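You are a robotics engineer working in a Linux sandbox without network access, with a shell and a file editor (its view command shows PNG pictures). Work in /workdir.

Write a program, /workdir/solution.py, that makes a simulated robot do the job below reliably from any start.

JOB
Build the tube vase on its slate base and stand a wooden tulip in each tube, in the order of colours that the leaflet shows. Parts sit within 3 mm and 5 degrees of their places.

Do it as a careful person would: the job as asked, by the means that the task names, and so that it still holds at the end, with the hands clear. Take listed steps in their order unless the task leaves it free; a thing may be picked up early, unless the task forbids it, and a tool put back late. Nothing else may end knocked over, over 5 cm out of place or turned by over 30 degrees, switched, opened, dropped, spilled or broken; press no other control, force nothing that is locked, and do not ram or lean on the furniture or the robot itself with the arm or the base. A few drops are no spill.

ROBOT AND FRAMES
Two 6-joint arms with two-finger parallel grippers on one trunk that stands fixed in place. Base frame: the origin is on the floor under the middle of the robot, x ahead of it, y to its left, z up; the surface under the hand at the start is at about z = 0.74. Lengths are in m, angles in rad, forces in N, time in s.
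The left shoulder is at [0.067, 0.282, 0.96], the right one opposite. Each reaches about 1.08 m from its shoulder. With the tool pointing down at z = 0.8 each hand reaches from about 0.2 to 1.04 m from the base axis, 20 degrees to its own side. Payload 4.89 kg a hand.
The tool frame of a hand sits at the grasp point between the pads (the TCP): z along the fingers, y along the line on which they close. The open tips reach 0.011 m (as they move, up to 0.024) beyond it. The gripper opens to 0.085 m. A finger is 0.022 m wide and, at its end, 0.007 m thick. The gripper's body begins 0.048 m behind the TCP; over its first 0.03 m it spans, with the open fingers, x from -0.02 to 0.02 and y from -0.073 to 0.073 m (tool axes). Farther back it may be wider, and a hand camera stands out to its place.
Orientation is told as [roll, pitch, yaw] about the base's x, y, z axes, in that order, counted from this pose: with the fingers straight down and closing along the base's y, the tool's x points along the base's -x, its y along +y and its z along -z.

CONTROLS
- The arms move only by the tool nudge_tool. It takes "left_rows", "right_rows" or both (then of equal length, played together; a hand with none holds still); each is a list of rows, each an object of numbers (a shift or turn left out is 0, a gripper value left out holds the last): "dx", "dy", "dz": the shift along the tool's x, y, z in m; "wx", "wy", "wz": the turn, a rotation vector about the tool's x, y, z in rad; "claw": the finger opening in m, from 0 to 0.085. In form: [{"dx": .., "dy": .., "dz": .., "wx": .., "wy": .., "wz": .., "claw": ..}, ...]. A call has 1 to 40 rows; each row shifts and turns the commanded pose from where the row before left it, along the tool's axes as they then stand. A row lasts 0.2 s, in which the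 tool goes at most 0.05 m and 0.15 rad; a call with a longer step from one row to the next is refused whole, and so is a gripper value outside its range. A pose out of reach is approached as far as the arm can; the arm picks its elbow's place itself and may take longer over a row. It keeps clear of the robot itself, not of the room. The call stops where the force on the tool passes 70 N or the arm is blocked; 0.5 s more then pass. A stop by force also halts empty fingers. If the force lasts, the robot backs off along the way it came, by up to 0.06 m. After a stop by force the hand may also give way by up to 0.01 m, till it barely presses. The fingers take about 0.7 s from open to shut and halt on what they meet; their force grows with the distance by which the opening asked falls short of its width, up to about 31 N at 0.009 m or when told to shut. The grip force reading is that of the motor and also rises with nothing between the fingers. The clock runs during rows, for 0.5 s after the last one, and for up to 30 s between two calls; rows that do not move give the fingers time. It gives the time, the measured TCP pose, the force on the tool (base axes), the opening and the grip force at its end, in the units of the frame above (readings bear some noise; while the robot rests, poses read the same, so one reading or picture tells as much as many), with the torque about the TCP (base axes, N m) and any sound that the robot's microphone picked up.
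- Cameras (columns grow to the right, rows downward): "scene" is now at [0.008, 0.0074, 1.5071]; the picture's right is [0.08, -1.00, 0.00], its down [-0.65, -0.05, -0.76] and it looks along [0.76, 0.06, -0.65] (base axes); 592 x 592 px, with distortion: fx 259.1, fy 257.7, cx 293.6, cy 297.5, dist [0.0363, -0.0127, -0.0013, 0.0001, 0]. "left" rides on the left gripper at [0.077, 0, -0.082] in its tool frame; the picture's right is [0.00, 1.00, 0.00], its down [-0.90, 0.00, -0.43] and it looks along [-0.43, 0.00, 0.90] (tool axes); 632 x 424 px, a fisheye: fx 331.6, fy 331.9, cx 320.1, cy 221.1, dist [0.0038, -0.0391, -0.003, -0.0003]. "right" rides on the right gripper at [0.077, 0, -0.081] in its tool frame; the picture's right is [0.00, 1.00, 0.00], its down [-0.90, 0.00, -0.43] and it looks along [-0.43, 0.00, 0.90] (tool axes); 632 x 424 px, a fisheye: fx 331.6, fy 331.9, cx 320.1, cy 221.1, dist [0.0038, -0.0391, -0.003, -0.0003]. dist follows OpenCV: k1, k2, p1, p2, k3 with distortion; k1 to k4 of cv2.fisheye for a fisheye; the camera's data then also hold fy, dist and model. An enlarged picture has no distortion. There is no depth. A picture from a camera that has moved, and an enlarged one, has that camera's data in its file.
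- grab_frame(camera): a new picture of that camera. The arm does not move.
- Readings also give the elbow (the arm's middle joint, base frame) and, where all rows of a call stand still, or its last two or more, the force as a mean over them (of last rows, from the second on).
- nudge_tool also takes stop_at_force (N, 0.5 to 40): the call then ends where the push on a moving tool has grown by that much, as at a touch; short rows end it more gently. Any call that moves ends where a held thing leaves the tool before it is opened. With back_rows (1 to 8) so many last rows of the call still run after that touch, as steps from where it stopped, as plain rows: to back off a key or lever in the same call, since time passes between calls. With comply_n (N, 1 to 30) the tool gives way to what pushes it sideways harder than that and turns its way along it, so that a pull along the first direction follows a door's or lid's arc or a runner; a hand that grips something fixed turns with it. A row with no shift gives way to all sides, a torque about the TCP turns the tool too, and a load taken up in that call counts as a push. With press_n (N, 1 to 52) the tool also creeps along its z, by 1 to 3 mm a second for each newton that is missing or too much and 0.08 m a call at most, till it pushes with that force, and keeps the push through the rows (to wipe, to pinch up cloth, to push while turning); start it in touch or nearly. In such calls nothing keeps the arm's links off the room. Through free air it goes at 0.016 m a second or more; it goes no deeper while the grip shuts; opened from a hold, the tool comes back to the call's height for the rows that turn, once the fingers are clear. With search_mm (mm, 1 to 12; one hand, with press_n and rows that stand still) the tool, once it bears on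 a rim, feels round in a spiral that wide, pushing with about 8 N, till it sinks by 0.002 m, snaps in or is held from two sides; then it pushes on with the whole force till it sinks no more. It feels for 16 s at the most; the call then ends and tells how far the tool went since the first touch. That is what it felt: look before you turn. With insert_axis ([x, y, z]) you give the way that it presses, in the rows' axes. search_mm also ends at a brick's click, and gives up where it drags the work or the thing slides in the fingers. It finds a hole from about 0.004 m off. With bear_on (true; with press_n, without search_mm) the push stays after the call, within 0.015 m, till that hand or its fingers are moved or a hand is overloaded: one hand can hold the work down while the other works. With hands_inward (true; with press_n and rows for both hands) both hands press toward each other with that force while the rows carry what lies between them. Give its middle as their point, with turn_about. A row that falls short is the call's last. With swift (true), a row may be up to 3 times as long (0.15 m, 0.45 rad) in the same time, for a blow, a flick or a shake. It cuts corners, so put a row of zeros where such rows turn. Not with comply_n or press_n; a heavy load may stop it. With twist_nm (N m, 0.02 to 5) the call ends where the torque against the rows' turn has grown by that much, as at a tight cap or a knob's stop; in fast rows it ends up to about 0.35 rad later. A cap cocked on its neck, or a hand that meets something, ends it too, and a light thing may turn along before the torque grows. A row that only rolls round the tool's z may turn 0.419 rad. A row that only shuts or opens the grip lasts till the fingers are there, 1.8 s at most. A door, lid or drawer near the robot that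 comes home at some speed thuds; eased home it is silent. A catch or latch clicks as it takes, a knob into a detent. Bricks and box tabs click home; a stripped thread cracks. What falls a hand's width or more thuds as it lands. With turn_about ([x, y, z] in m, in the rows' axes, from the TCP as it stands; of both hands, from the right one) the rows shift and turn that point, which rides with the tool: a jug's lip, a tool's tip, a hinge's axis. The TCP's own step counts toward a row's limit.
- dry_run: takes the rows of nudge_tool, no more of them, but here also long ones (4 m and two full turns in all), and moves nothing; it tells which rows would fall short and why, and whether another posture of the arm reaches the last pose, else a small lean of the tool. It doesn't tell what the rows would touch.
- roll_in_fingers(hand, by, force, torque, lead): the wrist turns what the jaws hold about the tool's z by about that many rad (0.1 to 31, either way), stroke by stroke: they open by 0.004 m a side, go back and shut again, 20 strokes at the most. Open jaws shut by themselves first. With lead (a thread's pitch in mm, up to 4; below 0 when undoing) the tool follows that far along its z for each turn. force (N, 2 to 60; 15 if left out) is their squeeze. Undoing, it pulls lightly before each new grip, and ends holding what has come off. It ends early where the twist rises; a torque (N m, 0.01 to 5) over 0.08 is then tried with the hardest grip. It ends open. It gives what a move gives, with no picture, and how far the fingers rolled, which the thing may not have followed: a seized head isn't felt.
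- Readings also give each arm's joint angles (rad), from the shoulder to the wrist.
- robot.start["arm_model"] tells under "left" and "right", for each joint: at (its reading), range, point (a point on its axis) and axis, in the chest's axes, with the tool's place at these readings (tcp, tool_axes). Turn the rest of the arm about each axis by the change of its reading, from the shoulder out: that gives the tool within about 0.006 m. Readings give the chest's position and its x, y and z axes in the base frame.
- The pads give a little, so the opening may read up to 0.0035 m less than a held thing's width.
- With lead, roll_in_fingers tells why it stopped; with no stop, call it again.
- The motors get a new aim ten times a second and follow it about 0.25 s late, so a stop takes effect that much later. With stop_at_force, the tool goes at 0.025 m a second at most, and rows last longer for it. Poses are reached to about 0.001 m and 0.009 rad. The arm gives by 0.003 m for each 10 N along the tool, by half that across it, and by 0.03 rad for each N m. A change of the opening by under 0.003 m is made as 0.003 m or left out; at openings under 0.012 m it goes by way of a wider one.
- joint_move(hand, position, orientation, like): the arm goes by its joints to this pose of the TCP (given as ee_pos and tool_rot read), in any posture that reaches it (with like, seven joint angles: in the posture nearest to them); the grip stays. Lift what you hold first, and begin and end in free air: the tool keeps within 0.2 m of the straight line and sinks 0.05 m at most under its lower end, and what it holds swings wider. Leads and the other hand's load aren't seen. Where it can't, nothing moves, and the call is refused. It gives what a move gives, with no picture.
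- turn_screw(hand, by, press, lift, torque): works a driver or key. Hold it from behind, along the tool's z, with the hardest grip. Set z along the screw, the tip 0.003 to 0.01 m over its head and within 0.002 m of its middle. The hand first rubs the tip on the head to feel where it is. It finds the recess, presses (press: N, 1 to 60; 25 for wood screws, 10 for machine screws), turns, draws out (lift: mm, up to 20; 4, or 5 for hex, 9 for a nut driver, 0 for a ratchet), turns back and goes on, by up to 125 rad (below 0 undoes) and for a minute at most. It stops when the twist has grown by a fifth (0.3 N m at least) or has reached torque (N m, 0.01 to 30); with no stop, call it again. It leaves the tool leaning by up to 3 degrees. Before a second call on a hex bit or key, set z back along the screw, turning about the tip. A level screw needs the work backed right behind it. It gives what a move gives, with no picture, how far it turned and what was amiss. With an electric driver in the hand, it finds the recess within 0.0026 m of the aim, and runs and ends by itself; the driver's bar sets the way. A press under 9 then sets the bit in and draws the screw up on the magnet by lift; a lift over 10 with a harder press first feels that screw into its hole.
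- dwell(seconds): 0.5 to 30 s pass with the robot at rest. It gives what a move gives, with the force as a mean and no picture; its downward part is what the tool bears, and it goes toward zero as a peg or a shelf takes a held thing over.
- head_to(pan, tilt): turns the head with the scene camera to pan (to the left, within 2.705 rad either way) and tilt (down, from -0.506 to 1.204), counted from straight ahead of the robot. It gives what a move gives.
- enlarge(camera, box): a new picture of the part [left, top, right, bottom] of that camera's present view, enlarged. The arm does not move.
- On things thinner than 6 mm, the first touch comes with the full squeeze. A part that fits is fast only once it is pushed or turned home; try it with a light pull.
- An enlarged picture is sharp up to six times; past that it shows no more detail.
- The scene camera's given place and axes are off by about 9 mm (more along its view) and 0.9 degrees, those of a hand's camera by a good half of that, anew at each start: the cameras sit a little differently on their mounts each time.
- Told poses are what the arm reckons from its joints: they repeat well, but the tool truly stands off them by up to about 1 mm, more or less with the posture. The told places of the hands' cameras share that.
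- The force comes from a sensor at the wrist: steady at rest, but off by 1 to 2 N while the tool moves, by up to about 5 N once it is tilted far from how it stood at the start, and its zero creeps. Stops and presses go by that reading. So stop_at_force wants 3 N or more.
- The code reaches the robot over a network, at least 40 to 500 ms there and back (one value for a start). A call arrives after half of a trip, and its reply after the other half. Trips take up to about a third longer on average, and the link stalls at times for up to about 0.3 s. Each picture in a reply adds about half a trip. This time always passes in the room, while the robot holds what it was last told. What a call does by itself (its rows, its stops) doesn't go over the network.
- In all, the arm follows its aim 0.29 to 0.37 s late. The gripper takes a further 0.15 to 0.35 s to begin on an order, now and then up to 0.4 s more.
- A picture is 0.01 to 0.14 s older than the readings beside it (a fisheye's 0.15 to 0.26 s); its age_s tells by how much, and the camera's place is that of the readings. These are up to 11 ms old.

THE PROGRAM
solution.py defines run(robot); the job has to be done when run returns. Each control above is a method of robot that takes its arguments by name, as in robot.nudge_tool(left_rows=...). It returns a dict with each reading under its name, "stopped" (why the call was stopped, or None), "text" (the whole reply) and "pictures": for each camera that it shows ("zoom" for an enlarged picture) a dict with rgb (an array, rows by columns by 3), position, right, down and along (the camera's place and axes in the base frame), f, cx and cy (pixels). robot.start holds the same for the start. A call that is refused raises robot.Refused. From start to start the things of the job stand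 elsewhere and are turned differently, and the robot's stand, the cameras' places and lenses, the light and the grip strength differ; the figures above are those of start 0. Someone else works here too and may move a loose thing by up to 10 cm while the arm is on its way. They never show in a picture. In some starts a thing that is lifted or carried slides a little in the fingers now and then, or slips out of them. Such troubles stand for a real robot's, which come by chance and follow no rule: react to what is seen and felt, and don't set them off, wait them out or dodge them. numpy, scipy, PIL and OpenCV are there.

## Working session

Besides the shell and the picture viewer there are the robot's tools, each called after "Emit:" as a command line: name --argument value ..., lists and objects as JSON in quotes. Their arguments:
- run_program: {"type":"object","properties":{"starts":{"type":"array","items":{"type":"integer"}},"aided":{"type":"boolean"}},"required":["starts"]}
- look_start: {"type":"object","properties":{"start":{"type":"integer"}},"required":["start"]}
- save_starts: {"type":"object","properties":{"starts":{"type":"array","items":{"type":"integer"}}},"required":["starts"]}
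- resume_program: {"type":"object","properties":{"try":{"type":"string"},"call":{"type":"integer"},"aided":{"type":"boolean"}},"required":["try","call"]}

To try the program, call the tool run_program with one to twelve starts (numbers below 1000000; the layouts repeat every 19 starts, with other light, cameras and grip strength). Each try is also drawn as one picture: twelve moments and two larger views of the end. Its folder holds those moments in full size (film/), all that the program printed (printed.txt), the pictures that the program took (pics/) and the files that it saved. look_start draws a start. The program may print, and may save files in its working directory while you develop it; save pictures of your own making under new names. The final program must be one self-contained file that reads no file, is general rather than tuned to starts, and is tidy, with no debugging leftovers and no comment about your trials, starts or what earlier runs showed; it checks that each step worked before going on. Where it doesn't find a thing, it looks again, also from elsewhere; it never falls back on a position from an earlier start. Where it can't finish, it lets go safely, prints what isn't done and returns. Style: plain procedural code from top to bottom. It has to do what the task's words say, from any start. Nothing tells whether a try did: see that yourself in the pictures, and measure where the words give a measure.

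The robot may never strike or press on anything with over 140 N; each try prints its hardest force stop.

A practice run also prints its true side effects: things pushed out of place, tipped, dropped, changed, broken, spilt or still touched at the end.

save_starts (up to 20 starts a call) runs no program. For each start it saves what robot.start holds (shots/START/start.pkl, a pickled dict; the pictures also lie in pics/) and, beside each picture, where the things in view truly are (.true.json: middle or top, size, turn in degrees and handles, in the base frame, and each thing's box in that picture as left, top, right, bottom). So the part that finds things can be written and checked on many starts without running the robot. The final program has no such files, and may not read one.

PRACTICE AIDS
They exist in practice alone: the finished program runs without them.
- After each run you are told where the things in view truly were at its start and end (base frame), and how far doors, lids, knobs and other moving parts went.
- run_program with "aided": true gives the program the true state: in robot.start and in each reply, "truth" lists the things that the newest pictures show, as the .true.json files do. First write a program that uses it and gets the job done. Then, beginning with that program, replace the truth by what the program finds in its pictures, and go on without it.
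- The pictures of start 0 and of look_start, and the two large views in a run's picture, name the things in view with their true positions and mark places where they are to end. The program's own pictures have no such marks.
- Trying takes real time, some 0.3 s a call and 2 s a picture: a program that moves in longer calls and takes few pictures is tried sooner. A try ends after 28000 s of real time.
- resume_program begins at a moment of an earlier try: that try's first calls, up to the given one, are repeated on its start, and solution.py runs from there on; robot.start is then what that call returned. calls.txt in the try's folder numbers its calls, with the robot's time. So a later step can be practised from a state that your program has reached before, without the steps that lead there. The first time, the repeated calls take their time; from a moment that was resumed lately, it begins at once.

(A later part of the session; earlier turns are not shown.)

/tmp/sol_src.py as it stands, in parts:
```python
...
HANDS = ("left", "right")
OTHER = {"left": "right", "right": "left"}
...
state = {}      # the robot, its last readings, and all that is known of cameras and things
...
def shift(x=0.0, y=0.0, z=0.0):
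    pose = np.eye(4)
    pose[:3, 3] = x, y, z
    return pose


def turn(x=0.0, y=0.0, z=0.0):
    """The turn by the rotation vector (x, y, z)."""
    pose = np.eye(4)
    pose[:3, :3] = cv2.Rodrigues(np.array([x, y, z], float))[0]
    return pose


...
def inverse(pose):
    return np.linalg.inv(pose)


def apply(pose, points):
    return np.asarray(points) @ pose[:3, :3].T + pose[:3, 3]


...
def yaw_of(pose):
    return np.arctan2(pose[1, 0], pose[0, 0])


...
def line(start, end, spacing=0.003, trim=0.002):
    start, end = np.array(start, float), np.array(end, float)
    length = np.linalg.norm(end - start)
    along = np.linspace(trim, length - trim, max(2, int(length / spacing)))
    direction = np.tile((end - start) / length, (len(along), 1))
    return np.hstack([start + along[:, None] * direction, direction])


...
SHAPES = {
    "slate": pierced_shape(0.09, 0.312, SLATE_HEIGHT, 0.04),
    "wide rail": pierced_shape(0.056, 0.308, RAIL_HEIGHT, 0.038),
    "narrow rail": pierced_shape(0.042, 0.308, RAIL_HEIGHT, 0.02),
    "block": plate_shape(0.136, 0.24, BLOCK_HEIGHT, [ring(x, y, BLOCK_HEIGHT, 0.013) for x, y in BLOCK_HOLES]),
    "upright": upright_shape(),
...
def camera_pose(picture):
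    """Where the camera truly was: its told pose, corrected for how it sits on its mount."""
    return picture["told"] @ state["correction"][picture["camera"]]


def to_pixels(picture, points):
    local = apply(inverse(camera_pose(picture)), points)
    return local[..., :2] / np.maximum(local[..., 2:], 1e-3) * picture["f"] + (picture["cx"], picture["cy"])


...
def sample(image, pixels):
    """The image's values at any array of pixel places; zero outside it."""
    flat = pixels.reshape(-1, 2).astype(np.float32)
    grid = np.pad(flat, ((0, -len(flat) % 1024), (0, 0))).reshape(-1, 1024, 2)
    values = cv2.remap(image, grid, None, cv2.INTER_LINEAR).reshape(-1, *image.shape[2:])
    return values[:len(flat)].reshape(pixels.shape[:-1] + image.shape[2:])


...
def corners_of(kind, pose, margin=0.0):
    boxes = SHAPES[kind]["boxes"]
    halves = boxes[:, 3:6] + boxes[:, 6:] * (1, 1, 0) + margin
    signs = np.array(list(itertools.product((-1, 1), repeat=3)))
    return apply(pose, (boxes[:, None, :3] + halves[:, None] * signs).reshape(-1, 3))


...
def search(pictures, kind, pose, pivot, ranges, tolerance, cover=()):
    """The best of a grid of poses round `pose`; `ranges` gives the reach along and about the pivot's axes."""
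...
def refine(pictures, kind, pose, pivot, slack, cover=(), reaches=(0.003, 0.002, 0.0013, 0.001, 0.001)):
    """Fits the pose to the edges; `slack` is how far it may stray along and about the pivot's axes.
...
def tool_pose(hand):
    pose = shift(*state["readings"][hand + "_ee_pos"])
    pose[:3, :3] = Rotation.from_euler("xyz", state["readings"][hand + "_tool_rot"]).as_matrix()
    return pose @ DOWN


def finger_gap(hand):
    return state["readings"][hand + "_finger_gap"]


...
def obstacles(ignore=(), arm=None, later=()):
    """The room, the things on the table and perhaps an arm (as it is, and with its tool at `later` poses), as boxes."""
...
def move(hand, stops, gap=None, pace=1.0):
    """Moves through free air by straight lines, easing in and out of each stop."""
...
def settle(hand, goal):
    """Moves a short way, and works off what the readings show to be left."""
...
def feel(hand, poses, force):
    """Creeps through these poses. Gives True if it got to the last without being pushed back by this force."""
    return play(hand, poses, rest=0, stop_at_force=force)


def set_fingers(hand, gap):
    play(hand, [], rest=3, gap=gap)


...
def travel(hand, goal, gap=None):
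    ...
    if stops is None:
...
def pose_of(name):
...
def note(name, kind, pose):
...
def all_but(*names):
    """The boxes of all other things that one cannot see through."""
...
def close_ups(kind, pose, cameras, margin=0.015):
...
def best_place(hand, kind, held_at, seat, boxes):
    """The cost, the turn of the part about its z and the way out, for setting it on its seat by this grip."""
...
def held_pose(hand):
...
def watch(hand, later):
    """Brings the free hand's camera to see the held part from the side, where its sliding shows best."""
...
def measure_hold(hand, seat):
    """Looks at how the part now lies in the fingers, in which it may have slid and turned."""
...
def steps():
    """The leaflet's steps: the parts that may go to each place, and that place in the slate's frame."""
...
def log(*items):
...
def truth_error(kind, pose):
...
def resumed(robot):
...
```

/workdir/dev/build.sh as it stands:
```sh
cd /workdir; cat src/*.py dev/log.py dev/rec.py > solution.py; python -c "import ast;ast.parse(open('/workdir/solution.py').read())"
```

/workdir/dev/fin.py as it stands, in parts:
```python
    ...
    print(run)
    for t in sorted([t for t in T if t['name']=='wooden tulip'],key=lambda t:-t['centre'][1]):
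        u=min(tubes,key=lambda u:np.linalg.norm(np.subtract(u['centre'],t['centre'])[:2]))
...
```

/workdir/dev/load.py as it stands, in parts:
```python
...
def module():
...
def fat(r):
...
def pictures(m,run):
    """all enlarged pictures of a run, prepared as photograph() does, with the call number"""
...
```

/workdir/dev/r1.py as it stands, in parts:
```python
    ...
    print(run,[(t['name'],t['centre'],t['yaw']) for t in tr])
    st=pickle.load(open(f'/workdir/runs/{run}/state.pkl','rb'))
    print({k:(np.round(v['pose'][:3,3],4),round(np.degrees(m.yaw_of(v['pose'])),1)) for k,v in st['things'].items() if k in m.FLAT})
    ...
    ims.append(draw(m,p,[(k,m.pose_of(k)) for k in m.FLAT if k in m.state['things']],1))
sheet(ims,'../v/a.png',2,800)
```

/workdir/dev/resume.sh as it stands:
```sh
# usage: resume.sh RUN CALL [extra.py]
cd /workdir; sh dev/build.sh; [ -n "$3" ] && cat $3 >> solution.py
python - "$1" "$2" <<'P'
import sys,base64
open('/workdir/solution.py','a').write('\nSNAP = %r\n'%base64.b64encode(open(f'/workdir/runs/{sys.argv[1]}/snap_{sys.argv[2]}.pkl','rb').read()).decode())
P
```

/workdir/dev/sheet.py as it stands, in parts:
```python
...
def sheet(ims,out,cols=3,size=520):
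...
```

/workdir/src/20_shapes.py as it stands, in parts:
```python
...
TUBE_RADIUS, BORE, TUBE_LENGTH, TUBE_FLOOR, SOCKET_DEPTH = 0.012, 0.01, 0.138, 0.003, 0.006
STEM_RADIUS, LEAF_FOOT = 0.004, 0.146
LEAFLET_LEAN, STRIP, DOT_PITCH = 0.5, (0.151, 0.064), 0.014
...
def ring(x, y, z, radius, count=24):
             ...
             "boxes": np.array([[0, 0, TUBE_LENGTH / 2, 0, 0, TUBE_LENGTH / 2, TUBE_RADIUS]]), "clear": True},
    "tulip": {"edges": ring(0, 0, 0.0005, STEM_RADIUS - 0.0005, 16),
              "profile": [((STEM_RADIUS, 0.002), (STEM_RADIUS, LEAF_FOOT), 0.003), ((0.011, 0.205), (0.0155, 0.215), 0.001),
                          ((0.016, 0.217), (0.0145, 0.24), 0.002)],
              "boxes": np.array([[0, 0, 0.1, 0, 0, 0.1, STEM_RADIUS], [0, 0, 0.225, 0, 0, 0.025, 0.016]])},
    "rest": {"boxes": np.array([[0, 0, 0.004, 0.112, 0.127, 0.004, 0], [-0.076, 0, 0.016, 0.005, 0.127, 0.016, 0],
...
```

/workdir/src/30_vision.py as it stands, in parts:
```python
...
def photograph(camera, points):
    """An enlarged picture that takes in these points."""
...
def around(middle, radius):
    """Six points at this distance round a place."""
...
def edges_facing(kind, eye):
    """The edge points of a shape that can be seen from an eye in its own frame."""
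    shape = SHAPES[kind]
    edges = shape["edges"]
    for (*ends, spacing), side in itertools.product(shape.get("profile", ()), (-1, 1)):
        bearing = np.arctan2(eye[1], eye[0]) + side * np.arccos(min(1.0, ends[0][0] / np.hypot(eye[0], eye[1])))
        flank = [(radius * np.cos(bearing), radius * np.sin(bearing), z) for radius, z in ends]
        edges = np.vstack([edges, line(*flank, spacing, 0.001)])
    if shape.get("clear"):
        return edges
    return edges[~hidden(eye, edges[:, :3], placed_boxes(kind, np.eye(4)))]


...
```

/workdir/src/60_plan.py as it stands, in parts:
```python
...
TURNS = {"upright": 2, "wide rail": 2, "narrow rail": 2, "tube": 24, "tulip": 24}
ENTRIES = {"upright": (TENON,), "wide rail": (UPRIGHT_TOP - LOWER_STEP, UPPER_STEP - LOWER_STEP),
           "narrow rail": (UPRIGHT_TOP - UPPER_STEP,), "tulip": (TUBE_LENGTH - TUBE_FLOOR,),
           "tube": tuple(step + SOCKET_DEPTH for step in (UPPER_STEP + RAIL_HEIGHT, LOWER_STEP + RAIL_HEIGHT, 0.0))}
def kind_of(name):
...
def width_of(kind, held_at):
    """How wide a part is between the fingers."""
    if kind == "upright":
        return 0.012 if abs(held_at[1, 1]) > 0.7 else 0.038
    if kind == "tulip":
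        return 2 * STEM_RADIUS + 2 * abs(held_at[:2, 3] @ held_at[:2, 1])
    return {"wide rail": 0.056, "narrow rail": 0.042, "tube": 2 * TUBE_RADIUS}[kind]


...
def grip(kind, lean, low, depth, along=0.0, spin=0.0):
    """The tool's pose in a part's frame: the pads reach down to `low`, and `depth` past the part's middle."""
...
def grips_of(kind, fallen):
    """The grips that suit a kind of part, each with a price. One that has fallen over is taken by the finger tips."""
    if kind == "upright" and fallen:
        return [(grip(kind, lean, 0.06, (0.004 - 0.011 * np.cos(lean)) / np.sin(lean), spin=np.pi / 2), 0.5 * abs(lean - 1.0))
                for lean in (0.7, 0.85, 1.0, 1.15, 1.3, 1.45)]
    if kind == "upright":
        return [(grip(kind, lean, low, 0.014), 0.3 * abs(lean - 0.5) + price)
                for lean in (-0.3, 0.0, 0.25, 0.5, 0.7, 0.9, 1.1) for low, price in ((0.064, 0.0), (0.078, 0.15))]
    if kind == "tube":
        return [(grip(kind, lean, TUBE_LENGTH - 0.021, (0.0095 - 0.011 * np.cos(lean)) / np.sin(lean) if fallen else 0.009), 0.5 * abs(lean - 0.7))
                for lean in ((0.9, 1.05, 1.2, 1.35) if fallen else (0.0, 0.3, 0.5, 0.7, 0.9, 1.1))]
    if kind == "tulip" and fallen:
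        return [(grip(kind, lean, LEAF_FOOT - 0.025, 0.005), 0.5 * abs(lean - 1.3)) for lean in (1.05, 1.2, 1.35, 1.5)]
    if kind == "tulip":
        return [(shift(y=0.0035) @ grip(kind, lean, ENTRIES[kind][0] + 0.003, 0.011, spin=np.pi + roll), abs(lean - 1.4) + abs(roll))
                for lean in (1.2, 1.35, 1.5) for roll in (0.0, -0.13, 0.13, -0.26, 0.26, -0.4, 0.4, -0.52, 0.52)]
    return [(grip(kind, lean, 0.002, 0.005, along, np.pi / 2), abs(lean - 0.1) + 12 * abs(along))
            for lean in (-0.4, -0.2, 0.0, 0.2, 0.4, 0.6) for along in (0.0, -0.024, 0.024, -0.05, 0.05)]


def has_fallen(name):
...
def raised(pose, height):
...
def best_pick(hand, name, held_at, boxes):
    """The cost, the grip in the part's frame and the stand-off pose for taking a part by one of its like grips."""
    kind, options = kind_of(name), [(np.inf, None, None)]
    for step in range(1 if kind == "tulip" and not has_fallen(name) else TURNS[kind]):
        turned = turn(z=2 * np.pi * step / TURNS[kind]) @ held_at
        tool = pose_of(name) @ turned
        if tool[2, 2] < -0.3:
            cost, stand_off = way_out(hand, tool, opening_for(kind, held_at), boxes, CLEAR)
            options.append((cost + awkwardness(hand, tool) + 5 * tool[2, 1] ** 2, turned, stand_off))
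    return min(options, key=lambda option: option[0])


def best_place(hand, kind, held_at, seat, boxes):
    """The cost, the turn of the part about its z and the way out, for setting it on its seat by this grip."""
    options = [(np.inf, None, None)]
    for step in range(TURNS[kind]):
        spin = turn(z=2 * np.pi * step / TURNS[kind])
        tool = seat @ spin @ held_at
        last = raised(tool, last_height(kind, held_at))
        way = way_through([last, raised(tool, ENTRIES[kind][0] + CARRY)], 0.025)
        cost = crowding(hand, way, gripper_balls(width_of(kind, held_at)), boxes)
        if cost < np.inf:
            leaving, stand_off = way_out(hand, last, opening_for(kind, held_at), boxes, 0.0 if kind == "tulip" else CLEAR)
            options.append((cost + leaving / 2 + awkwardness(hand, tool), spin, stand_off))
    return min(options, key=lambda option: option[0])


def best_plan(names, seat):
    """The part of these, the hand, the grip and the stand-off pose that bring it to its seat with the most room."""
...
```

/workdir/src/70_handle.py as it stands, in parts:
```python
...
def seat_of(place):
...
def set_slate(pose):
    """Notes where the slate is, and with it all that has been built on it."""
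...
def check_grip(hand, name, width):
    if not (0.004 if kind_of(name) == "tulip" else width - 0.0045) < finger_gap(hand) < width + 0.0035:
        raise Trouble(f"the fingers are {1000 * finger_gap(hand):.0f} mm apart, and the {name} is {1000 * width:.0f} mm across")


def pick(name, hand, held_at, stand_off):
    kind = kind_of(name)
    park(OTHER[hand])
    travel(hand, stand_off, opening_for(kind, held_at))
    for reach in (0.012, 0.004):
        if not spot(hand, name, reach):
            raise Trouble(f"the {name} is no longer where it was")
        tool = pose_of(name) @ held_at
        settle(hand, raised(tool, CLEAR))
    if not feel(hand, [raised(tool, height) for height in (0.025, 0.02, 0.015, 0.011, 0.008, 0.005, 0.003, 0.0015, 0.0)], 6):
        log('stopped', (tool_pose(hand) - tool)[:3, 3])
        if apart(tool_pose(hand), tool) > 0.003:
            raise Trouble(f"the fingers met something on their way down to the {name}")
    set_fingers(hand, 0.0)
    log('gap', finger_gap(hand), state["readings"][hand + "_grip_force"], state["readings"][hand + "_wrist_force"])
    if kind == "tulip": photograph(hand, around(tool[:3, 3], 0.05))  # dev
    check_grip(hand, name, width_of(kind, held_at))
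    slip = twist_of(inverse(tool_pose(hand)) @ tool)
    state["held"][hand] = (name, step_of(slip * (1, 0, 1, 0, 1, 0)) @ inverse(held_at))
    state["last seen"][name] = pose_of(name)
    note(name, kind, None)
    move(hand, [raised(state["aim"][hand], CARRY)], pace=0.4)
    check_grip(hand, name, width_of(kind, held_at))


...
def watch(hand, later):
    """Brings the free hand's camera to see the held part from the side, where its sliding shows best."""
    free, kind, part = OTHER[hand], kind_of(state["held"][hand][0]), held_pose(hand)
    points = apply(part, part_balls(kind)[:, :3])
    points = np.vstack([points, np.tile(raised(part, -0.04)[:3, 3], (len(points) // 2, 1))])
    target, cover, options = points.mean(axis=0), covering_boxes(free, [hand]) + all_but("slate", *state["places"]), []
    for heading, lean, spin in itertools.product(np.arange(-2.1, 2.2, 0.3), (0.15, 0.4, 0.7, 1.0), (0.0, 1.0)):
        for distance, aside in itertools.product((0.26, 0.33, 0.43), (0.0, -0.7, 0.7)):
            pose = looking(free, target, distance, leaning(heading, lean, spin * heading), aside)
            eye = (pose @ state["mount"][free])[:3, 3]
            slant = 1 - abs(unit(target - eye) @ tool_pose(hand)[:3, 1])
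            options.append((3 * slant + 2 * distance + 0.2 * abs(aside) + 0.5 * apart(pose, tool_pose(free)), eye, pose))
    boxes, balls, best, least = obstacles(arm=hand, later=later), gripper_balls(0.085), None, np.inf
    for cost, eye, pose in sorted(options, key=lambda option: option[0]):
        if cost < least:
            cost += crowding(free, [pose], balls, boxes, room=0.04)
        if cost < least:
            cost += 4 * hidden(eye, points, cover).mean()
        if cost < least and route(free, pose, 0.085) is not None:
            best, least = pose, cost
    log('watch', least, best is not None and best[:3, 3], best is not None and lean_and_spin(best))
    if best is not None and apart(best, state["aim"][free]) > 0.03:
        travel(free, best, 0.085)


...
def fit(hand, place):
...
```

View /workdir/start0/pics/000_scene.png

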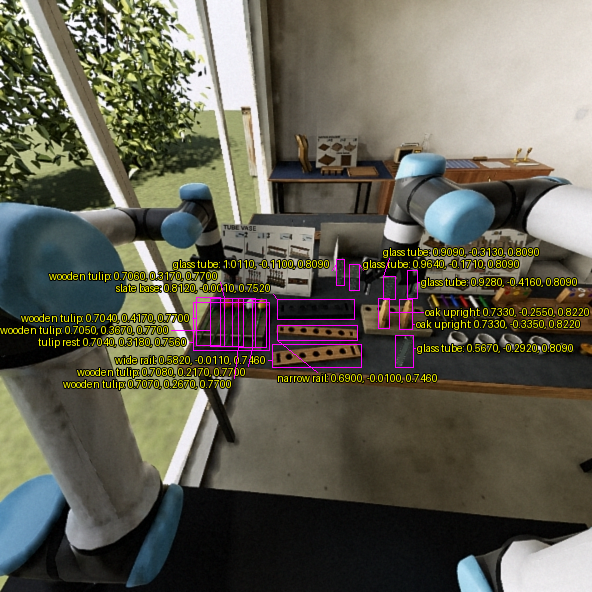

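```bash
cd /workdir; ls runs/012_start40/snap*; grep -n "snapshot\|placed" runs/012_start40/log.txt | tail -14; cd dev; cat > h1.py <<'E'
from load import *
from sheet import sheet
m=module(); run='011_start38'; P=pictures(m,run)
st=pickle.load(open(f'/workdir/runs/{run}/state.pkl','rb')); m.state['correction']=st['correction']
ims=[]
for p in P:
    if p['call'] in (506,543,580):
        for t in [t for t in p['truth'] if t['name']=='wooden tulip' and t['tilt']<10][:2]:
            g=m.shift(*t['centre'])@m.shift(z=-0.1245)
            piv=g@m.shift(z=0.1245)
            g=m.search([p],'tulip',g,piv,(0.003,0.003,0,0.09,0.09,0),0.001)
            g,sh,_=m.refine([p],'tulip',g,piv,np.array([.002,.002,.0005,.02,.02,0]))
            eye=m.apply(m.inverse(g),m.camera_pose(p)[:3,3]); b=np.arctan2(eye[1],eye[0])
            u,z=np.meshgrid(np.arange(-0.03,0.03,0.0002),np.arange(0.26,0.13,-0.0002))
            pts=np.dstack([-u*np.sin(b),u*np.cos(b),z])
            im=m.sample(p['rgb'],m.to_pixels(p,m.apply(g,pts)))[:,:,::-1].copy()
            for zz in np.arange(0.14,0.26,0.01): cv2.line(im,(0,int((0.26-zz)/0.0002)),(20,int((0.26-zz)/0.0002)),(0,255,255)); cv2.putText(im,'%d'%round(zz*1000),(22,int((0.26-zz)/0.0002)+4),0,0.4,(0,255,255))
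            for (r0,z0),(r1,z1),_ in m.SHAPES['tulip']['profile']:
                for s in(-1,1): cv2.line(im,(int(150+s*r0/0.0002),int((0.26-z0)/0.0002)),(int(150+s*r1/0.0002),int((0.26-z1)/0.0002)),(255,0,255))
            print(p['call'],sh,np.degrees(np.arctan2(eye[2]-0.22,np.hypot(*eye[:2]))))
            ims.append(im)
cv2.imwrite('../v/a.png',np.hstack(ims))
E
python h1.py
```

```text
runs/012_start40/snap_132.pkl
runs/012_start40/snap_166.pkl
runs/012_start40/snap_200.pkl
runs/012_start40/snap_234.pkl
runs/012_start40/snap_269.pkl
runs/012_start40/snap_304.pkl
runs/012_start40/snap_339.pkl
runs/012_start40/snap_374.pkl
runs/012_start40/snap_424.pkl
runs/012_start40/snap_456.pkl
runs/012_start40/snap_530.pkl
runs/012_start40/snap_564.pkl
runs/012_start40/snap_61.pkl
runs/012_start40/snap_94.pkl
146:#304 snapshot
164:#339 placed tube 3 E(0.4 -0.1 -1.0 tilt 0)
165:#339 snapshot
182:#374 placed tube 1 E(1.6 -0.1 -1.0 tilt 0)
183:#374 snapshot
212:#424 placed tulip 5 E(-4.4 3.4 -1.3 tilt 2)
213:#424 snapshot
229:#456 placed tulip 4 E(-3.5 1.5 -1.2 tilt 3)
230:#456 snapshot
278:#530 placed tulip 3 E(-1.0 0.3 -1.0 tilt 3)
279:#530 snapshot
295:#564 placed tulip 2 E(-4.1 1.2 -1.0 tilt 3)
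296:#564 snapshot
335:#619 placed tulip 1 E(5.3 4.3 -1.0 tilt 3)
506 0.5955187 7.619332744509741
506 0.3755907 4.8261969927277395
543 0.5434188 7.6867274667722345
543 0.5513478 4.059002422886008
580 0.49777532 7.9440203614164435
580 0.42102605 8.120231369166216
```

View /workdir/v/a.png

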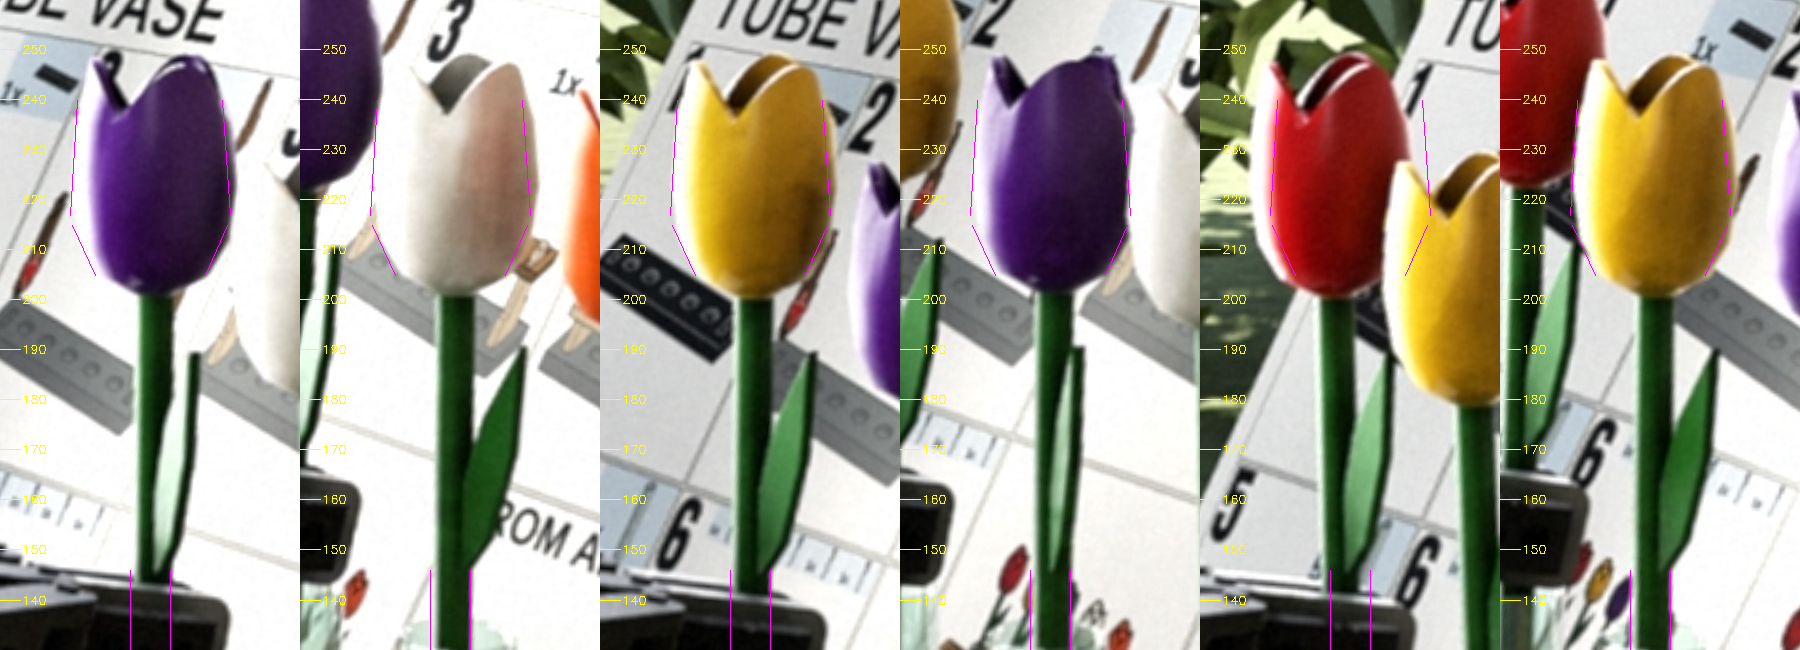

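```bash
cd /workdir; python - <<'E'
import re
def sub(f,a,b,n=1):
    s=open(f).read(); assert a in s,(f,a); open(f,'w').write(s.replace(a,b) if n==0 else s.replace(a,b,n))
sub('src/20_shapes.py','STEM_RADIUS, LEAF_FOOT = 0.004, 0.146','''STEM_RADIUS, LEAF_FOOT, HEAD_RADIUS, HEAD_MIDDLE = 0.0035, 0.146, 0.0152, 0.224
HEAD = ((0.006, 0.2015), (0.0095, 0.204), (0.0122, 0.209), (0.0142, 0.216), (HEAD_RADIUS, HEAD_MIDDLE), (0.0145, 0.233), (0.013, 0.241))''')
sub('src/20_shapes.py','''ring(0, 0, 0.0005, STEM_RADIUS - 0.0005, 16),
              "profile": [((STEM_RADIUS, 0.002), (STEM_RADIUS, LEAF_FOOT), 0.003), ((0.011, 0.205), (0.0155, 0.215), 0.001),
                          ((0.016, 0.217), (0.0145, 0.24), 0.002)],''','''ring(0, 0, 0.0005, STEM_RADIUS - 0.0003, 16),
              "profile": [((STEM_RADIUS, 0.002), (STEM_RADIUS, 0.2), 0.004), *((low, high, 0.0012) for low, high in zip(HEAD, HEAD[1:]))],''')
sub('src/20_shapes.py','[0, 0, 0.225, 0, 0, 0.025, 0.016]','[0, 0, 0.225, 0, 0, 0.024, 0.016]')
sub('src/30_vision.py','''        bearing = np.arctan2(eye[1], eye[0]) + side * np.arccos(min(1.0, ends[0][0] / np.hypot(eye[0], eye[1])))
        flank = [(radius * np.cos(bearing), radius * np.sin(bearing), z) for radius, z in ends]
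        edges = np.vstack([edges, line(*flank, spacing, 0.001)])
    if shape.get("clear"):''','''        (radius, z), (widening, rise) = ends[0], np.subtract(ends[1], ends[0])
        grazing = (radius + (eye[2] - z) * widening / rise) / np.hypot(eye[0], eye[1])
        if abs(grazing) < 1:
            bearing = np.arctan2(eye[1], eye[0]) + side * np.arccos(grazing)
            flank = [(radius * np.cos(bearing), radius * np.sin(bearing), z) for radius, z in ends]
            edges = np.vstack([edges, line(*flank, spacing, 0.0006)])
    if "profile" in shape or shape.get("clear"):''')
sub('src/60_plan.py','''        return 2 * STEM_RADIUS + 2 * abs(held_at[:2, 3] @ held_at[:2, 1])''','''        return 2 * (STEM_RADIUS if held_at[2, 3] < 0.19 else HEAD_RADIUS)''')
sub('src/60_plan.py','''    if kind == "tulip" and fallen:
        return [(grip(kind, lean, LEAF_FOOT - 0.025, 0.005), 0.5 * abs(lean - 1.3)) for lean in (1.05, 1.2, 1.35, 1.5)]
    if kind == "tulip":
        return [(shift(y=0.0035) @ grip(kind, lean, ENTRIES[kind][0] + 0.003, 0.011, spin=np.pi + roll), abs(lean - 1.4) + abs(roll))
                for lean in (1.2, 1.35, 1.5) for roll in (0.0, -0.13, 0.13, -0.26, 0.26, -0.4, 0.4, -0.52, 0.52)]''','''    if kind == "tulip":
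        return [(grip(kind, lean, LEAF_FOOT - 0.025, 0.005 if fallen else 0.009), 0.5 * abs(lean - 1.3)) for lean in (1.05, 1.2, 1.35, 1.5)]''')
sub('src/60_plan.py','range(1 if kind == "tulip" and not has_fallen(name) else TURNS[kind])','range(TURNS[kind])')
sub('src/70_handle.py','''    if not (0.004 if kind_of(name) == "tulip" else width - 0.0045) < finger_gap(hand) < width + 0.0035:''','''    if not width - 0.0045 < finger_gap(hand) < width + 0.0035:''')
sub('src/70_handle.py','''    if kind == "tulip": photograph(hand, around(tool[:3, 3], 0.05))  # dev
''','')
sub('src/70_handle.py','(0.0, -0.7, 0.7)','(0.0, -0.35, 0.35)')
E
cat > dev/x1.py <<'E'

def see_tulip(hand, name, guess):
    pictures = close_ups("tulip", guess, HANDS, 0.02)
    pivot = shift(*apply(guess, (0, 0, 0.15)))
    cover = all_but(name)
    pose = search(pictures, "tulip", guess, pivot, (0.008, 0.008, 0, 0.09, 0.09, 0), 0.0013, cover)
    pose, share, _ = refine(pictures, "tulip", pose, pivot, np.array([0.003, 0.003, 0.0005, 0.03, 0.03, 0]), cover)
    log('see', (inverse(guess) @ pose)[:3, 3] * 1000, (inverse(guess) @ pose)[:3, 2], share, truth_error("tulip", pose))
    return pose

def straighten(hand, name, variant):
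    seat = pose_of(name)
    pose = see_tulip(hand, name, seat)
    head = shift(*apply(pose, (0, 0, HEAD_MIDDLE))) @ shift(z=-HEAD_MIDDLE)
    spin = yaw_of(seat)
    held_at = turn(z=spin) @ grip("tulip", 1.3, HEAD_MIDDLE - 0.013, 0.013)
    tool = head @ held_at
    back = tool @ shift(z=-0.06)
    move(hand, [back], 0.05)
    settle(hand, tool)
    set_fingers(hand, 0.0)
    log('gap', finger_gap(hand), state["readings"][hand + "_wrist_force"])
    hold = inverse(tool_pose(hand)) @ pose
    move(hand, [raised(state["aim"][hand], 0.004)], pace=0.3)
    for k in range(3):
        pose = see_tulip(hand, name, tool_pose(hand) @ hold)
        hold = inverse(tool_pose(hand)) @ pose
        tilt = np.cross(pose[:3, 2], (0, 0, 1))
        goal = shift(*seat[:3, 3] + (0, 0, 0.003)) @ turn(*tilt) @ shift(*-pose[:3, 3]) @ tool_pose(hand)
        log('goal', (pose - seat)[:3, 3] * 1000, pose[:3, 2])
        settle(hand, goal)
    feel(hand, [raised(goal, -h) for h in np.arange(0.001, 0.0045, 0.0005)], 3)
    log('down', (tool_pose(hand) - goal)[:3, 3] * 1000, state["readings"][hand + "_wrist_force"])
    pose = see_tulip(hand, name, tool_pose(hand) @ hold)
    log('before', (pose - seat)[:3, 3] * 1000, pose[:3, 2])
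    set_fingers(hand, finger_gap(hand) + 0.004)
    pose = see_tulip(hand, name, seat)
    set_fingers(hand, 0.05)
    pose = see_tulip(hand, name, seat)
    move(hand, [state["aim"][hand] @ shift(z=-0.06)], pace=0.5)
    pose = see_tulip(hand, name, seat)
    state["robot"].dwell(seconds=20)
    pose = see_tulip(hand, name, seat)

def _inner_run(robot):
    resumed(robot)
    set_slate(pose_of("slate"))
    for names, place in steps()[9:11]:
        name, hand, held_at, stand_off = best_plan(list(names), seat_of(place))
        pick(name, hand, held_at, stand_off)
        fit(hand, place)
        straighten(hand, name, 0)
E
sh dev/resume.sh 012_start40 374 dev/x1.py; sed -n '372,377p' runs/012_start40/calls.txt | cut -c1-150
```

```text
372 670.6 s nudge_tool
373 673.4 s nudge_tool
374 673.5 s enlarge
375 679.8 s nudge_tool
376 684.9 s nudge_tool
377 685.0 s enlarge
```

Emit:
resume_program --try "012_start40" --call 374 --aided true

```text
start 40: the program ran to its end; ended at 914 s after 147 calls; force stops 0; side effects: none; picture: runs/013_start40/film.png
truly, at the start (base frame, m): slate base middle [0.773, 0.011, 0.752], turned -92.0 degrees; oak upright middle [0.723, -0.248, 0.822], turned -87.0 degrees; oak upright middle [0.726, -0.328, 0.822], turned -87.0 degrees; wide rail middle [0.567, -0.069, 0.746], turned -80.0 degrees; narrow rail middle [0.668, -0.002, 0.746], turned -89.0 degrees; glass tube middle [0.653, -0.309, 0.809], turned -15.0 degrees; wooden tulip middle [0.723, 0.316, 0.77], turned -89.0 degrees; glass tube middle [0.925, -0.05, 0.809], turned 76.0 degrees; wooden tulip middle [0.725, 0.216, 0.77], turned -89.0 degrees; glass tube middle [0.835, -0.194, 0.809], turned -58.0 degrees; wooden tulip middle [0.722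, 0.416, 0.77], turned -89.0 degrees; glass tube middle [0.582, -0.278, 0.809], turned 120.0 degrees; wooden tulip middle [0.724, 0.266, 0.77], turned -89.0 degrees; glass tube middle [0.879, -0.247, 0.809], turned -127.0 degrees; wooden tulip middle [0.723, 0.366, 0.77], turned -89.0 degrees; tube block middle [0.757, -0.307, 0.756], turned -87.0 degrees
truly, at the end (base frame, m): slate base middle [0.773, 0.011, 0.752], turned -92.0 degrees; oak upright middle [0.769, -0.123, 0.814], turned -92.0 degrees; oak upright middle [0.778, 0.145, 0.814], turned -92.0 degrees; wide rail middle [0.774, 0.012, 0.806], turned -92.0 degrees; narrow rail middle [0.774, 0.012, 0.866], turned -92.0 degrees; glass tube middle [0.774, 0.012, 0.827], turned 58.0 degrees; wooden tulip middle [0.723, 0.316, 0.77], turned -89.0 degrees; glass tube middle [0.77, -0.084, 0.827], turned 119.0 degrees; wooden tulip middle [0.725, 0.216, 0.77], turned -89.0 degrees; glass tube middle [0.777, 0.108, 0.827], turned -15.0 degrees; wooden tulip middle [0.722, 0.416, 0.77], turned -89.0 degrees; glass tube middle [0.772, -0.036, 0.827], turned 88.0 degrees; wooden tulip middle [0.769, -0.04, 0.886], turned -93.0 degrees; glass tube middle [0.775, 0.06, 0.827], turned -84.0 degrees; wooden tulip middle [0.769, -0.09, 0.886], turned -81.0 degrees; tube block middle [0.757, -0.307, 0.756], turned -87.0 degrees
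```

```bash
cd /workdir; cat runs/013_start40/log.txt | grep -v "side\|: force$" | cut -c1-200
```

```text
#1 plan 0.8879 (tulip 5 left) ([-0.0022 0.2219 0] 0.01002)
#2 astray 0.00361 0.004912
#4 spot tulip 5 [0.2062 0.8289 -0.0006 0 -0.0008 9.259] 0.6383 E(-0.9 2.3 -1.7 tilt 90)
#9 spot tulip 5 [0.4202 -0.701 0.0023 -0 -0.0001 -3.141] 0.7533 E(-0.5 1.6 -1.7 tilt 90)
#15 gap 0.0076 33.7 [-0.8 -0.5 0.6]
#16 place 0.6405 ([-0.0454 -1.344 0] -0.03389)
#17 astray 0.003596 0.01008
#17 watch 1.257 [0.8238 -0.2598 1.018] ([0.9738 0.2272 0] -1.48e-17)
#20 hold tulip 5 [-0.6948 -0.009 0.5621 0.0242 -0.2133 -0.0002] 0.8105 [0.4946 0.4301] E(1.8 1.4 0.3 tilt 0) E(1.1 1.4 0.8 tilt 0)
#22 vase [-1.041 2.108 0.0533 0.0356 0.0138 -2.183] 0.7097 E(1.1 3.0 -0.9 tilt 0)
#24 hold tulip 5 [-1.045 0.2478 1.728 0.4615 3.442 -0.0043] 0.7673 [0.4583 0.3985] E(0.7 0.6 0.3 tilt 0) E(-0.3 0.9 2.1 tilt 0)
#27 lowered [0.3358 -0.0406] [0.214 -0.9471 1.596] [2.9 0.9 0.2] False
#29 hold tulip 5 [-0.3962 -0.4565 -0.0387 -0.2837 2.688 0.0058] 0.8264 [0.4626 0.4023] E(-0.1 1.1 2.6 tilt 0) E(-0.5 0.6 2.6 tilt 0)
#29 misfit 0.6838 -0.9253 0.003978
#32 placed tulip 5 E(1.6 -0.9 -1.4 tilt 4)
#34 see [0.3916 -0.219 0.2866] [-0.0138 0.0421 0.999] 0.6846 E(0.5 4.1 -1.2 tilt 4)
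#40 gap 0.032 [2.7 0.7 0.7]
#43 see [-0.7493 -0.0692 0.0238] [0.0055 -0.0044 1] 0.6829 E(-0.5 3.7 -1.1 tilt 4)
#43 goal [-0.26 -0.1219 4.405] [-0.0071 0.0382 0.9992]
#47 see [-0.9036 -6.029 0.1987] [0.0059 0.0305 0.9995] 0.6131 E(-0.3 0.9 -1.3 tilt 2)
#47 goal [-0.896 -6.122 3.116] [0.0074 0.0316 0.9995]
#53 see [0.2444 -1.019 0.0896] [-0.0004 0.0045 1] 0.7104 E(0.4 1.0 -0.8 tilt 1)
#53 goal [1.147 -2.541 3.618] [-0.0032 0.0113 0.9999]
#58 down [-0.6708 -0.1634 -2.437] [3 1.1 1.7]
#60 see [-0.2623 13.07 0.3759] [0.0013 -0.0612 0.9981] 0.679 E(0.3 6.2 -0.7 tilt 1)
#60 before [0.1658 12.49 0.9544] [-0.0037 -0.0589 0.9983]
#63 see [0.9239 -0.1575 0.3364] [-0.0497 0.001 0.9988] 0.854 E(0.4 2.2 -1.2 tilt 3)
#66 see [0.7806 -0.9631 0.4294] [-0.0494 -0.0013 0.9988] 0.76 E(0.2 1.1 -1.1 tilt 3)
#69 see [2.248 -1.817 0.3064] [-0.0586 0.0024 0.9983] 0.744 E(0.5 0.7 -1.3 tilt 3)
#72 see [1.304 8.43 0.5314] [-0.0539 -0.0497 0.9973] 0.6598 E(0.3 4.5 -1.2 tilt 3)
#72 plan 0.7149 (tulip 4 left) ([-0.0048 0.3725 0] 0.01281)
#75 spot tulip 4 [1.253 0.6382 0.0031 0 -0.0006 5.092] 0.587 E(-0.1 2.1 -1.4 tilt 90)
#80 spot tulip 4 [0.2303 -0.5252 0.0077 -0 0 -5.041] 0.8166 E(0.1 1.4 -1.4 tilt 90)
#86 gap 0.0076 33.8 [-1.3 0 0.2]
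#87 place 0.5888 ([-0.3513 -1.145 0] -0.2979)
#88 watch 1.251 [0.7302 -0.2062 1.054] ([0.7833 -0.6216 0] 1.107e-17)
#91 hold tulip 4 [-1.475 0.1125 2.212 -0.9006 -1.125 -0.0036] 0.4742 [0.5836 0.5075] E(1.9 0.5 -0.2 tilt 0) E(0.5 1.0 2.0 tilt 0)
#93 vase [2.194 -0.7846 0.0997 0.0704 -0.0165 2.155] 0.8138 E(3.2 2.2 -0.8 tilt 0)
#95 hold tulip 4 [2.616 0.1565 -0.6984 -0.0802 0.0821 0.0012] 0.5309 [0.5149 0.4477] E(-0.3 1.0 2.6 tilt 0) E(2.3 0.4 1.9 tilt 0)
#100 lowered [-1.029 -0.041] [1.145 0.0354 3.355] [1.8 1.7 0] False
#102 hold tulip 4 [-1.782 -0.4122 -0.8882 -0.3362 -9.819 -0.0049] 0.6703 [0.3011 0.2154] E(2.5 -0.0 1.2 tilt 0) E(0.7 0.1 0.3 tilt 0)
#102 misfit 1.804 -0.002282 0.01178
#105 placed tulip 4 E(5.5 -0.8 -1.3 tilt 3)
#107 see [-4.34 -11.93 0.4259] [-0.0132 0.0775 0.9969] 0.5536 E(-0.5 -2.9 -1.3 tilt 3)
#113 gap 0.0324 [2.2 1.2 0.1]
#116 see [-5.804 -11.42 0.539] [0.0339 0.0704 0.9969] 0.6707 E(-2.2 -6.5 -1.0 tilt 3)
#116 goal [-10.94 -22.92 5.666] [0.0256 0.1465 0.9889]
#122 see [-7.239 -10.17 0.2422] [0.02 0.0242 0.9995] 0.6506 E(-1.6 -4.2 -2.1 tilt 3)
#122 goal [-7.043 -8.65 3.203] [0.0158 0.0182 0.9997]
#128 see [-5.012 4.566 -0.0847] [-0.021 -0.0148 0.9997] 0.7858 E(-6.2 2.1 -1.5 tilt 1)
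#128 goal [-4.65 4.894 2.833] [-0.0244 -0.016 0.9996]
#133 down [0.0121 0.9646 -2.991] [2.5 1 0.8]
#135 see [-8.464 3.148 0.1021] [0.0454 -0.0171 0.9988] 0.7665 E(-6.0 2.2 -1.3 tilt 2)
#135 before [-7.845 4.271 0.0901] [0.0426 -0.018 0.9989]
#138 see [-6.979 4.183 -0.2206] [0.0008 -0.0269 0.9996] 0.7809 E(-5.3 2.2 -1.6 tilt 2)
#141 see [-7.051 4.141 0.286] [-0.0049 -0.054 0.9985] 0.7678 E(-5.2 2.9 -1.2 tilt 3)
#144 see [-7.399 -10.1 0.1243] [0.021 0.0375 0.9991] 0.6745 E(0.5 -0.1 -1.3 tilt 4)
#147 see [-5.931 -7.617 0.1062] [0.0126 0.0234 0.9996] 0.6652 E(1.0 0.6 -1.2 tilt 4)
```

```bash
cd /workdir/dev; cat > show3.py <<'E'
# show3.py RUN "[calls]" cols size : pictures straight from the recording (works for resumed runs too)
from load import *
from sheet import sheet
log=pickle.load(open(f'/workdir/runs/{sys.argv[1]}/rec.pkl','rb')); ims=[]
for c in eval(sys.argv[2]):
    r=fat(log[c][2])['pictures']
    if 'zoom' not in r: continue
    im=r['zoom']['rgb'][:,:,::-1].copy(); cv2.putText(im,'%d %s'%(c,log[c][1]['camera'][0]),(5,25),0,0.8,(0,255,255),2); ims.append(im)
sheet(ims,'../v/a.png',int(sys.argv[3]),int(sys.argv[4]))
E
python show3.py 013_start40 "[33,34,46,47,59,60,68,69,106,107,134,135]" 6 300
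```

```text
(no output)
```

View /workdir/v/a.png

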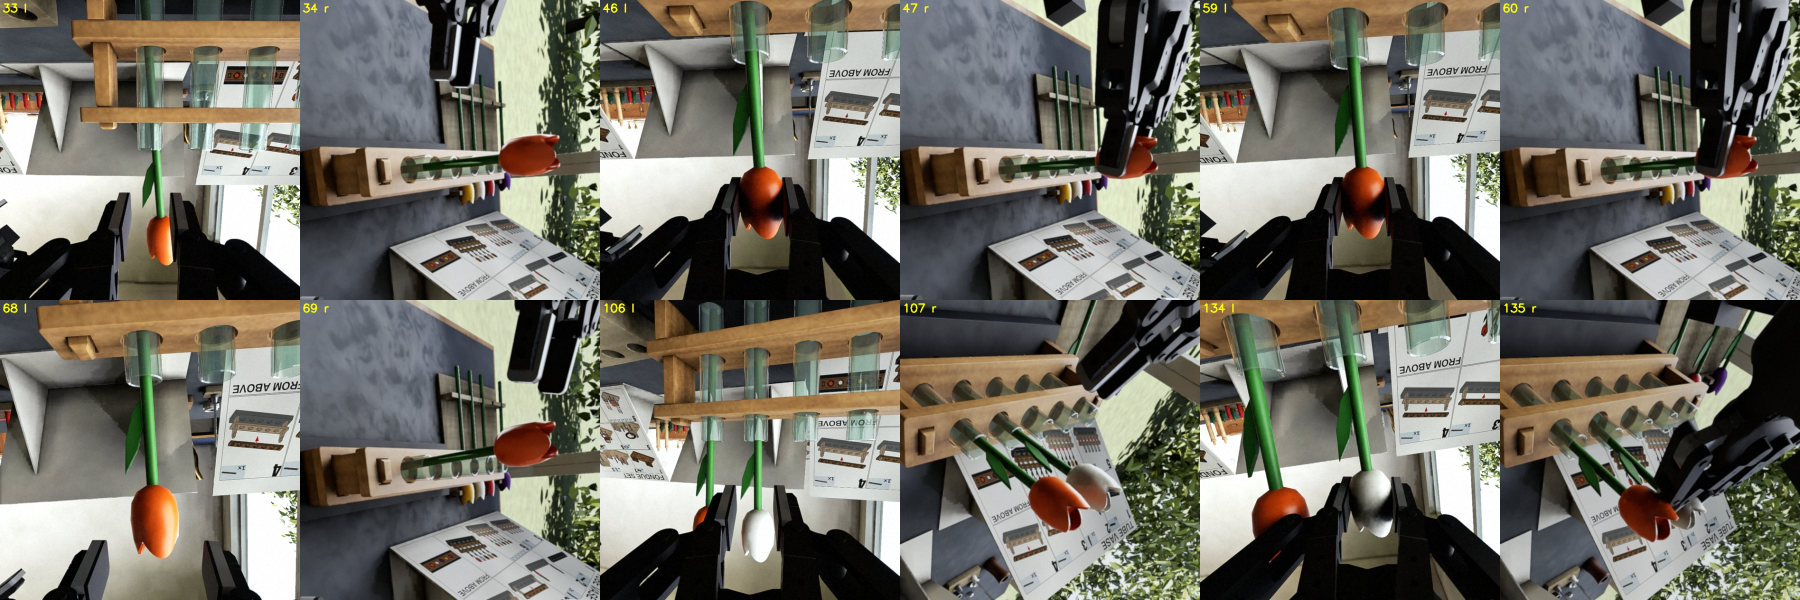

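```bash
cd /workdir; cat > dev/x2.py <<'E'

def _inner_run(robot):
    resumed(robot)
    set_slate(pose_of("slate"))
    for k, (names, place) in enumerate(steps()[9:11]):
        name, hand, held_at, stand_off = best_plan(list(names), seat_of(place))
        pick(name, hand, held_at, stand_off)
        seat = shift(0.68, 0.02 + 0.08 * k, state["table"])
        hold = state["held"][hand][1]
        cost, spin, _ = best_place(hand, "tulip", inverse(hold), seat_of(place), obstacles())
        goal = seat @ spin @ inverse(hold)
        travel(hand, raised(goal, 0.05))
        watch(hand, [goal])
        for _ in range(2):
            measure_hold(hand, seat)
            goal = seat @ spin @ inverse(state["held"][hand][1])
            settle(hand, raised(goal, 0.006))
        feel(hand, [raised(goal, h) for h in np.arange(0.005, -0.004, -0.0005)], 3)
        measure_hold(hand, seat)
        log('pose', (held_pose(hand) - seat)[:3, 3] * 1000, held_pose(hand)[:3, 2], state["readings"][hand + "_wrist_force"])
        photograph(OTHER[hand], around(seat[:3, 3], 0.02))
        set_fingers(hand, 0.026)
        state["held"][hand] = None
        for _ in range(2):
            photograph(OTHER[hand], corners_of("tulip", seat, 0.03))
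            log('after', truth_error("tulip", seat))
            robot.dwell(seconds=10)
        move(hand, [state["aim"][hand] @ shift(z=-0.06)], pace=0.5)
        photograph(OTHER[hand], corners_of("tulip", seat, 0.03))
        log('after', truth_error("tulip", seat))
        note(name, "tulip", seat)
E
sh dev/resume.sh 012_start40 374 dev/x2.py
```

```text
(no output)
```

Emit:
resume_program --try "012_start40" --call 374 --aided true

```text
start 40: the program ran to its end; ended at 767 s after 44 calls; force stops 0; side effects: none; picture: runs/014_start40/film.png
truly, at the start (base frame, m): slate base middle [0.773, 0.011, 0.752], turned -92.0 degrees; oak upright middle [0.723, -0.248, 0.822], turned -87.0 degrees; oak upright middle [0.726, -0.328, 0.822], turned -87.0 degrees; wide rail middle [0.567, -0.069, 0.746], turned -80.0 degrees; narrow rail middle [0.668, -0.002, 0.746], turned -89.0 degrees; glass tube middle [0.653, -0.309, 0.809], turned -15.0 degrees; wooden tulip middle [0.723, 0.316, 0.77], turned -89.0 degrees; glass tube middle [0.925, -0.05, 0.809], turned 76.0 degrees; wooden tulip middle [0.725, 0.216, 0.77], turned -89.0 degrees; glass tube middle [0.835, -0.194, 0.809], turned -58.0 degrees; wooden tulip middle [0.722, 0.416, 0.77], turned -89.0 degrees; glass tube middle [0.582, -0.278, 0.809], turned 120.0 degrees; wooden tulip middle [0.724, 0.266, 0.77], turned -89.0 degrees; glass tube middle [0.879, -0.247, 0.809], turned -127.0 degrees; wooden tulip middle [0.723, 0.366, 0.77], turned -89.0 degrees; tube block middle [0.757, -0.307, 0.756], turned -87.0 degrees
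truly, at the end (base frame, m): slate base middle [0.773, 0.011, 0.752], turned -92.0 degrees; oak upright middle [0.769, -0.123, 0.814], turned -92.0 degrees; oak upright middle [0.778, 0.145, 0.814], turned -92.0 degrees; wide rail middle [0.774, 0.012, 0.806], turned -92.0 degrees; narrow rail middle [0.774, 0.012, 0.866], turned -92.0 degrees; glass tube middle [0.774, 0.012, 0.827], turned 58.0 degrees; wooden tulip middle [0.723, 0.318, 0.77], turned -89.0 degrees; glass tube middle [0.77, -0.084, 0.827], turned 119.0 degrees; wooden tulip middle [0.725, 0.216, 0.77], turned -89.0 degrees; glass tube middle [0.777, 0.108, 0.827], turned -15.0 degrees; wooden tulip middle [0.722, 0.416, 0.77], turned -89.0 degrees; glass tube middle [0.773, -0.036, 0.827], turned 88.0 degrees; wooden tulip middle [0.724, 0.265, 0.77], turned -89.0 degrees; glass tube middle [0.775, 0.06, 0.827], turned -84.0 degrees; wooden tulip middle [0.698, 0.189, 0.778], turned 179.0 degrees; tulip rest middle [0.721, 0.317, 0.756], turned -89.0 degrees
CRASH <run_path>.Trouble: the tulip 4 is no longer where it was
```

```bash
cd /workdir; cat runs/014_start40/log.txt | grep -v "side\|: force$" | cut -c1-200
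```

```text
#1 plan 0.8879 (tulip 5 left) ([-0.0022 0.2219 0] 0.01002)
#2 astray 0.003355 0.007571
#4 spot tulip 5 [0.1035 0.7858 -0.0014 0 -0.0004 10.46] 0.6656 E(-1.0 2.3 -1.7 tilt 90)
#9 spot tulip 5 [0.4724 -0.68 0.0016 -0 -0.0002 -3.777] 0.7398 E(-0.5 1.6 -1.7 tilt 90)
#15 gap 0.0076 33 [-0.9 -0.6 0.6]
#17 watch 1.42 [0.7274 -0.222 0.8867] ([0.9738 0.2272 0] -1.48e-17)
#20 hold tulip 5 [-0.5893 -0.0148 0.4755 0.4456 -11.54 0.001] 0.6468 [0.4003 0.3481] E(0.8 1.5 -0.2 tilt 0) E(0.3 1.5 0.3 tilt 0)
#26 hold tulip 5 [0.0313 0.2568 -0.0828 0.848 2.215 -0.0007] 0.619 [0.4745 0.4126] E(0.5 0.5 0.5 tilt 1) E(0.5 0.7 0.4 tilt 1)
#33 hold tulip 5 [0.045 -0.2467 -0.2643 0.1139 0.8146 -0.0021] 0.6093 [0.4627 0.4024] E(1.0 0.8 -0.3 tilt 0) E(1.0 0.5 -0.6 tilt 0)
#33 pose [-0.2529 -0.8991 0.6806] [-0.0056 0.0034 1] [3.3 1 1]
#36 after E(1.0 -7.0 -0.3 tilt 4)
#38 after E(1.0 -7.0 -0.3 tilt 4)
#41 after E(67.0 0.0 13.7 tilt 29)
#41 plan 2.614 (tulip 4 left) ([-0.0048 0.3725 0] 0.01281)
   #43 t=766 heard: thud
#44 spot tulip 4 [1.555 -0.568 0.0044 0 -0.001 5.163] 0.5137 E(0.2 1.9 -1.4 tilt 90)
Traceback (most recent call last):
  File "solution.py", line 1588, in run
    _inner_run(rec)
    ~~~~~~~~~~^^^^^
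  File "solution.py", line 1600, in _inner_run
    pick(name, hand, held_at, stand_off)
    ~~~~^^^^^^^^^^^^^^^^^^^^^^^^^^^^^^^^
  File "solution.py", line 1259, in pick
    raise Trouble(f"the {name} is no longer where it was")
<run_path>.Trouble: the tulip 4 is no longer where it was
```

```bash
cd /workdir/dev; python show3.py 014_start40 "[32,33,34,36,38,41]" 6 300
```

```text
(no output)
```

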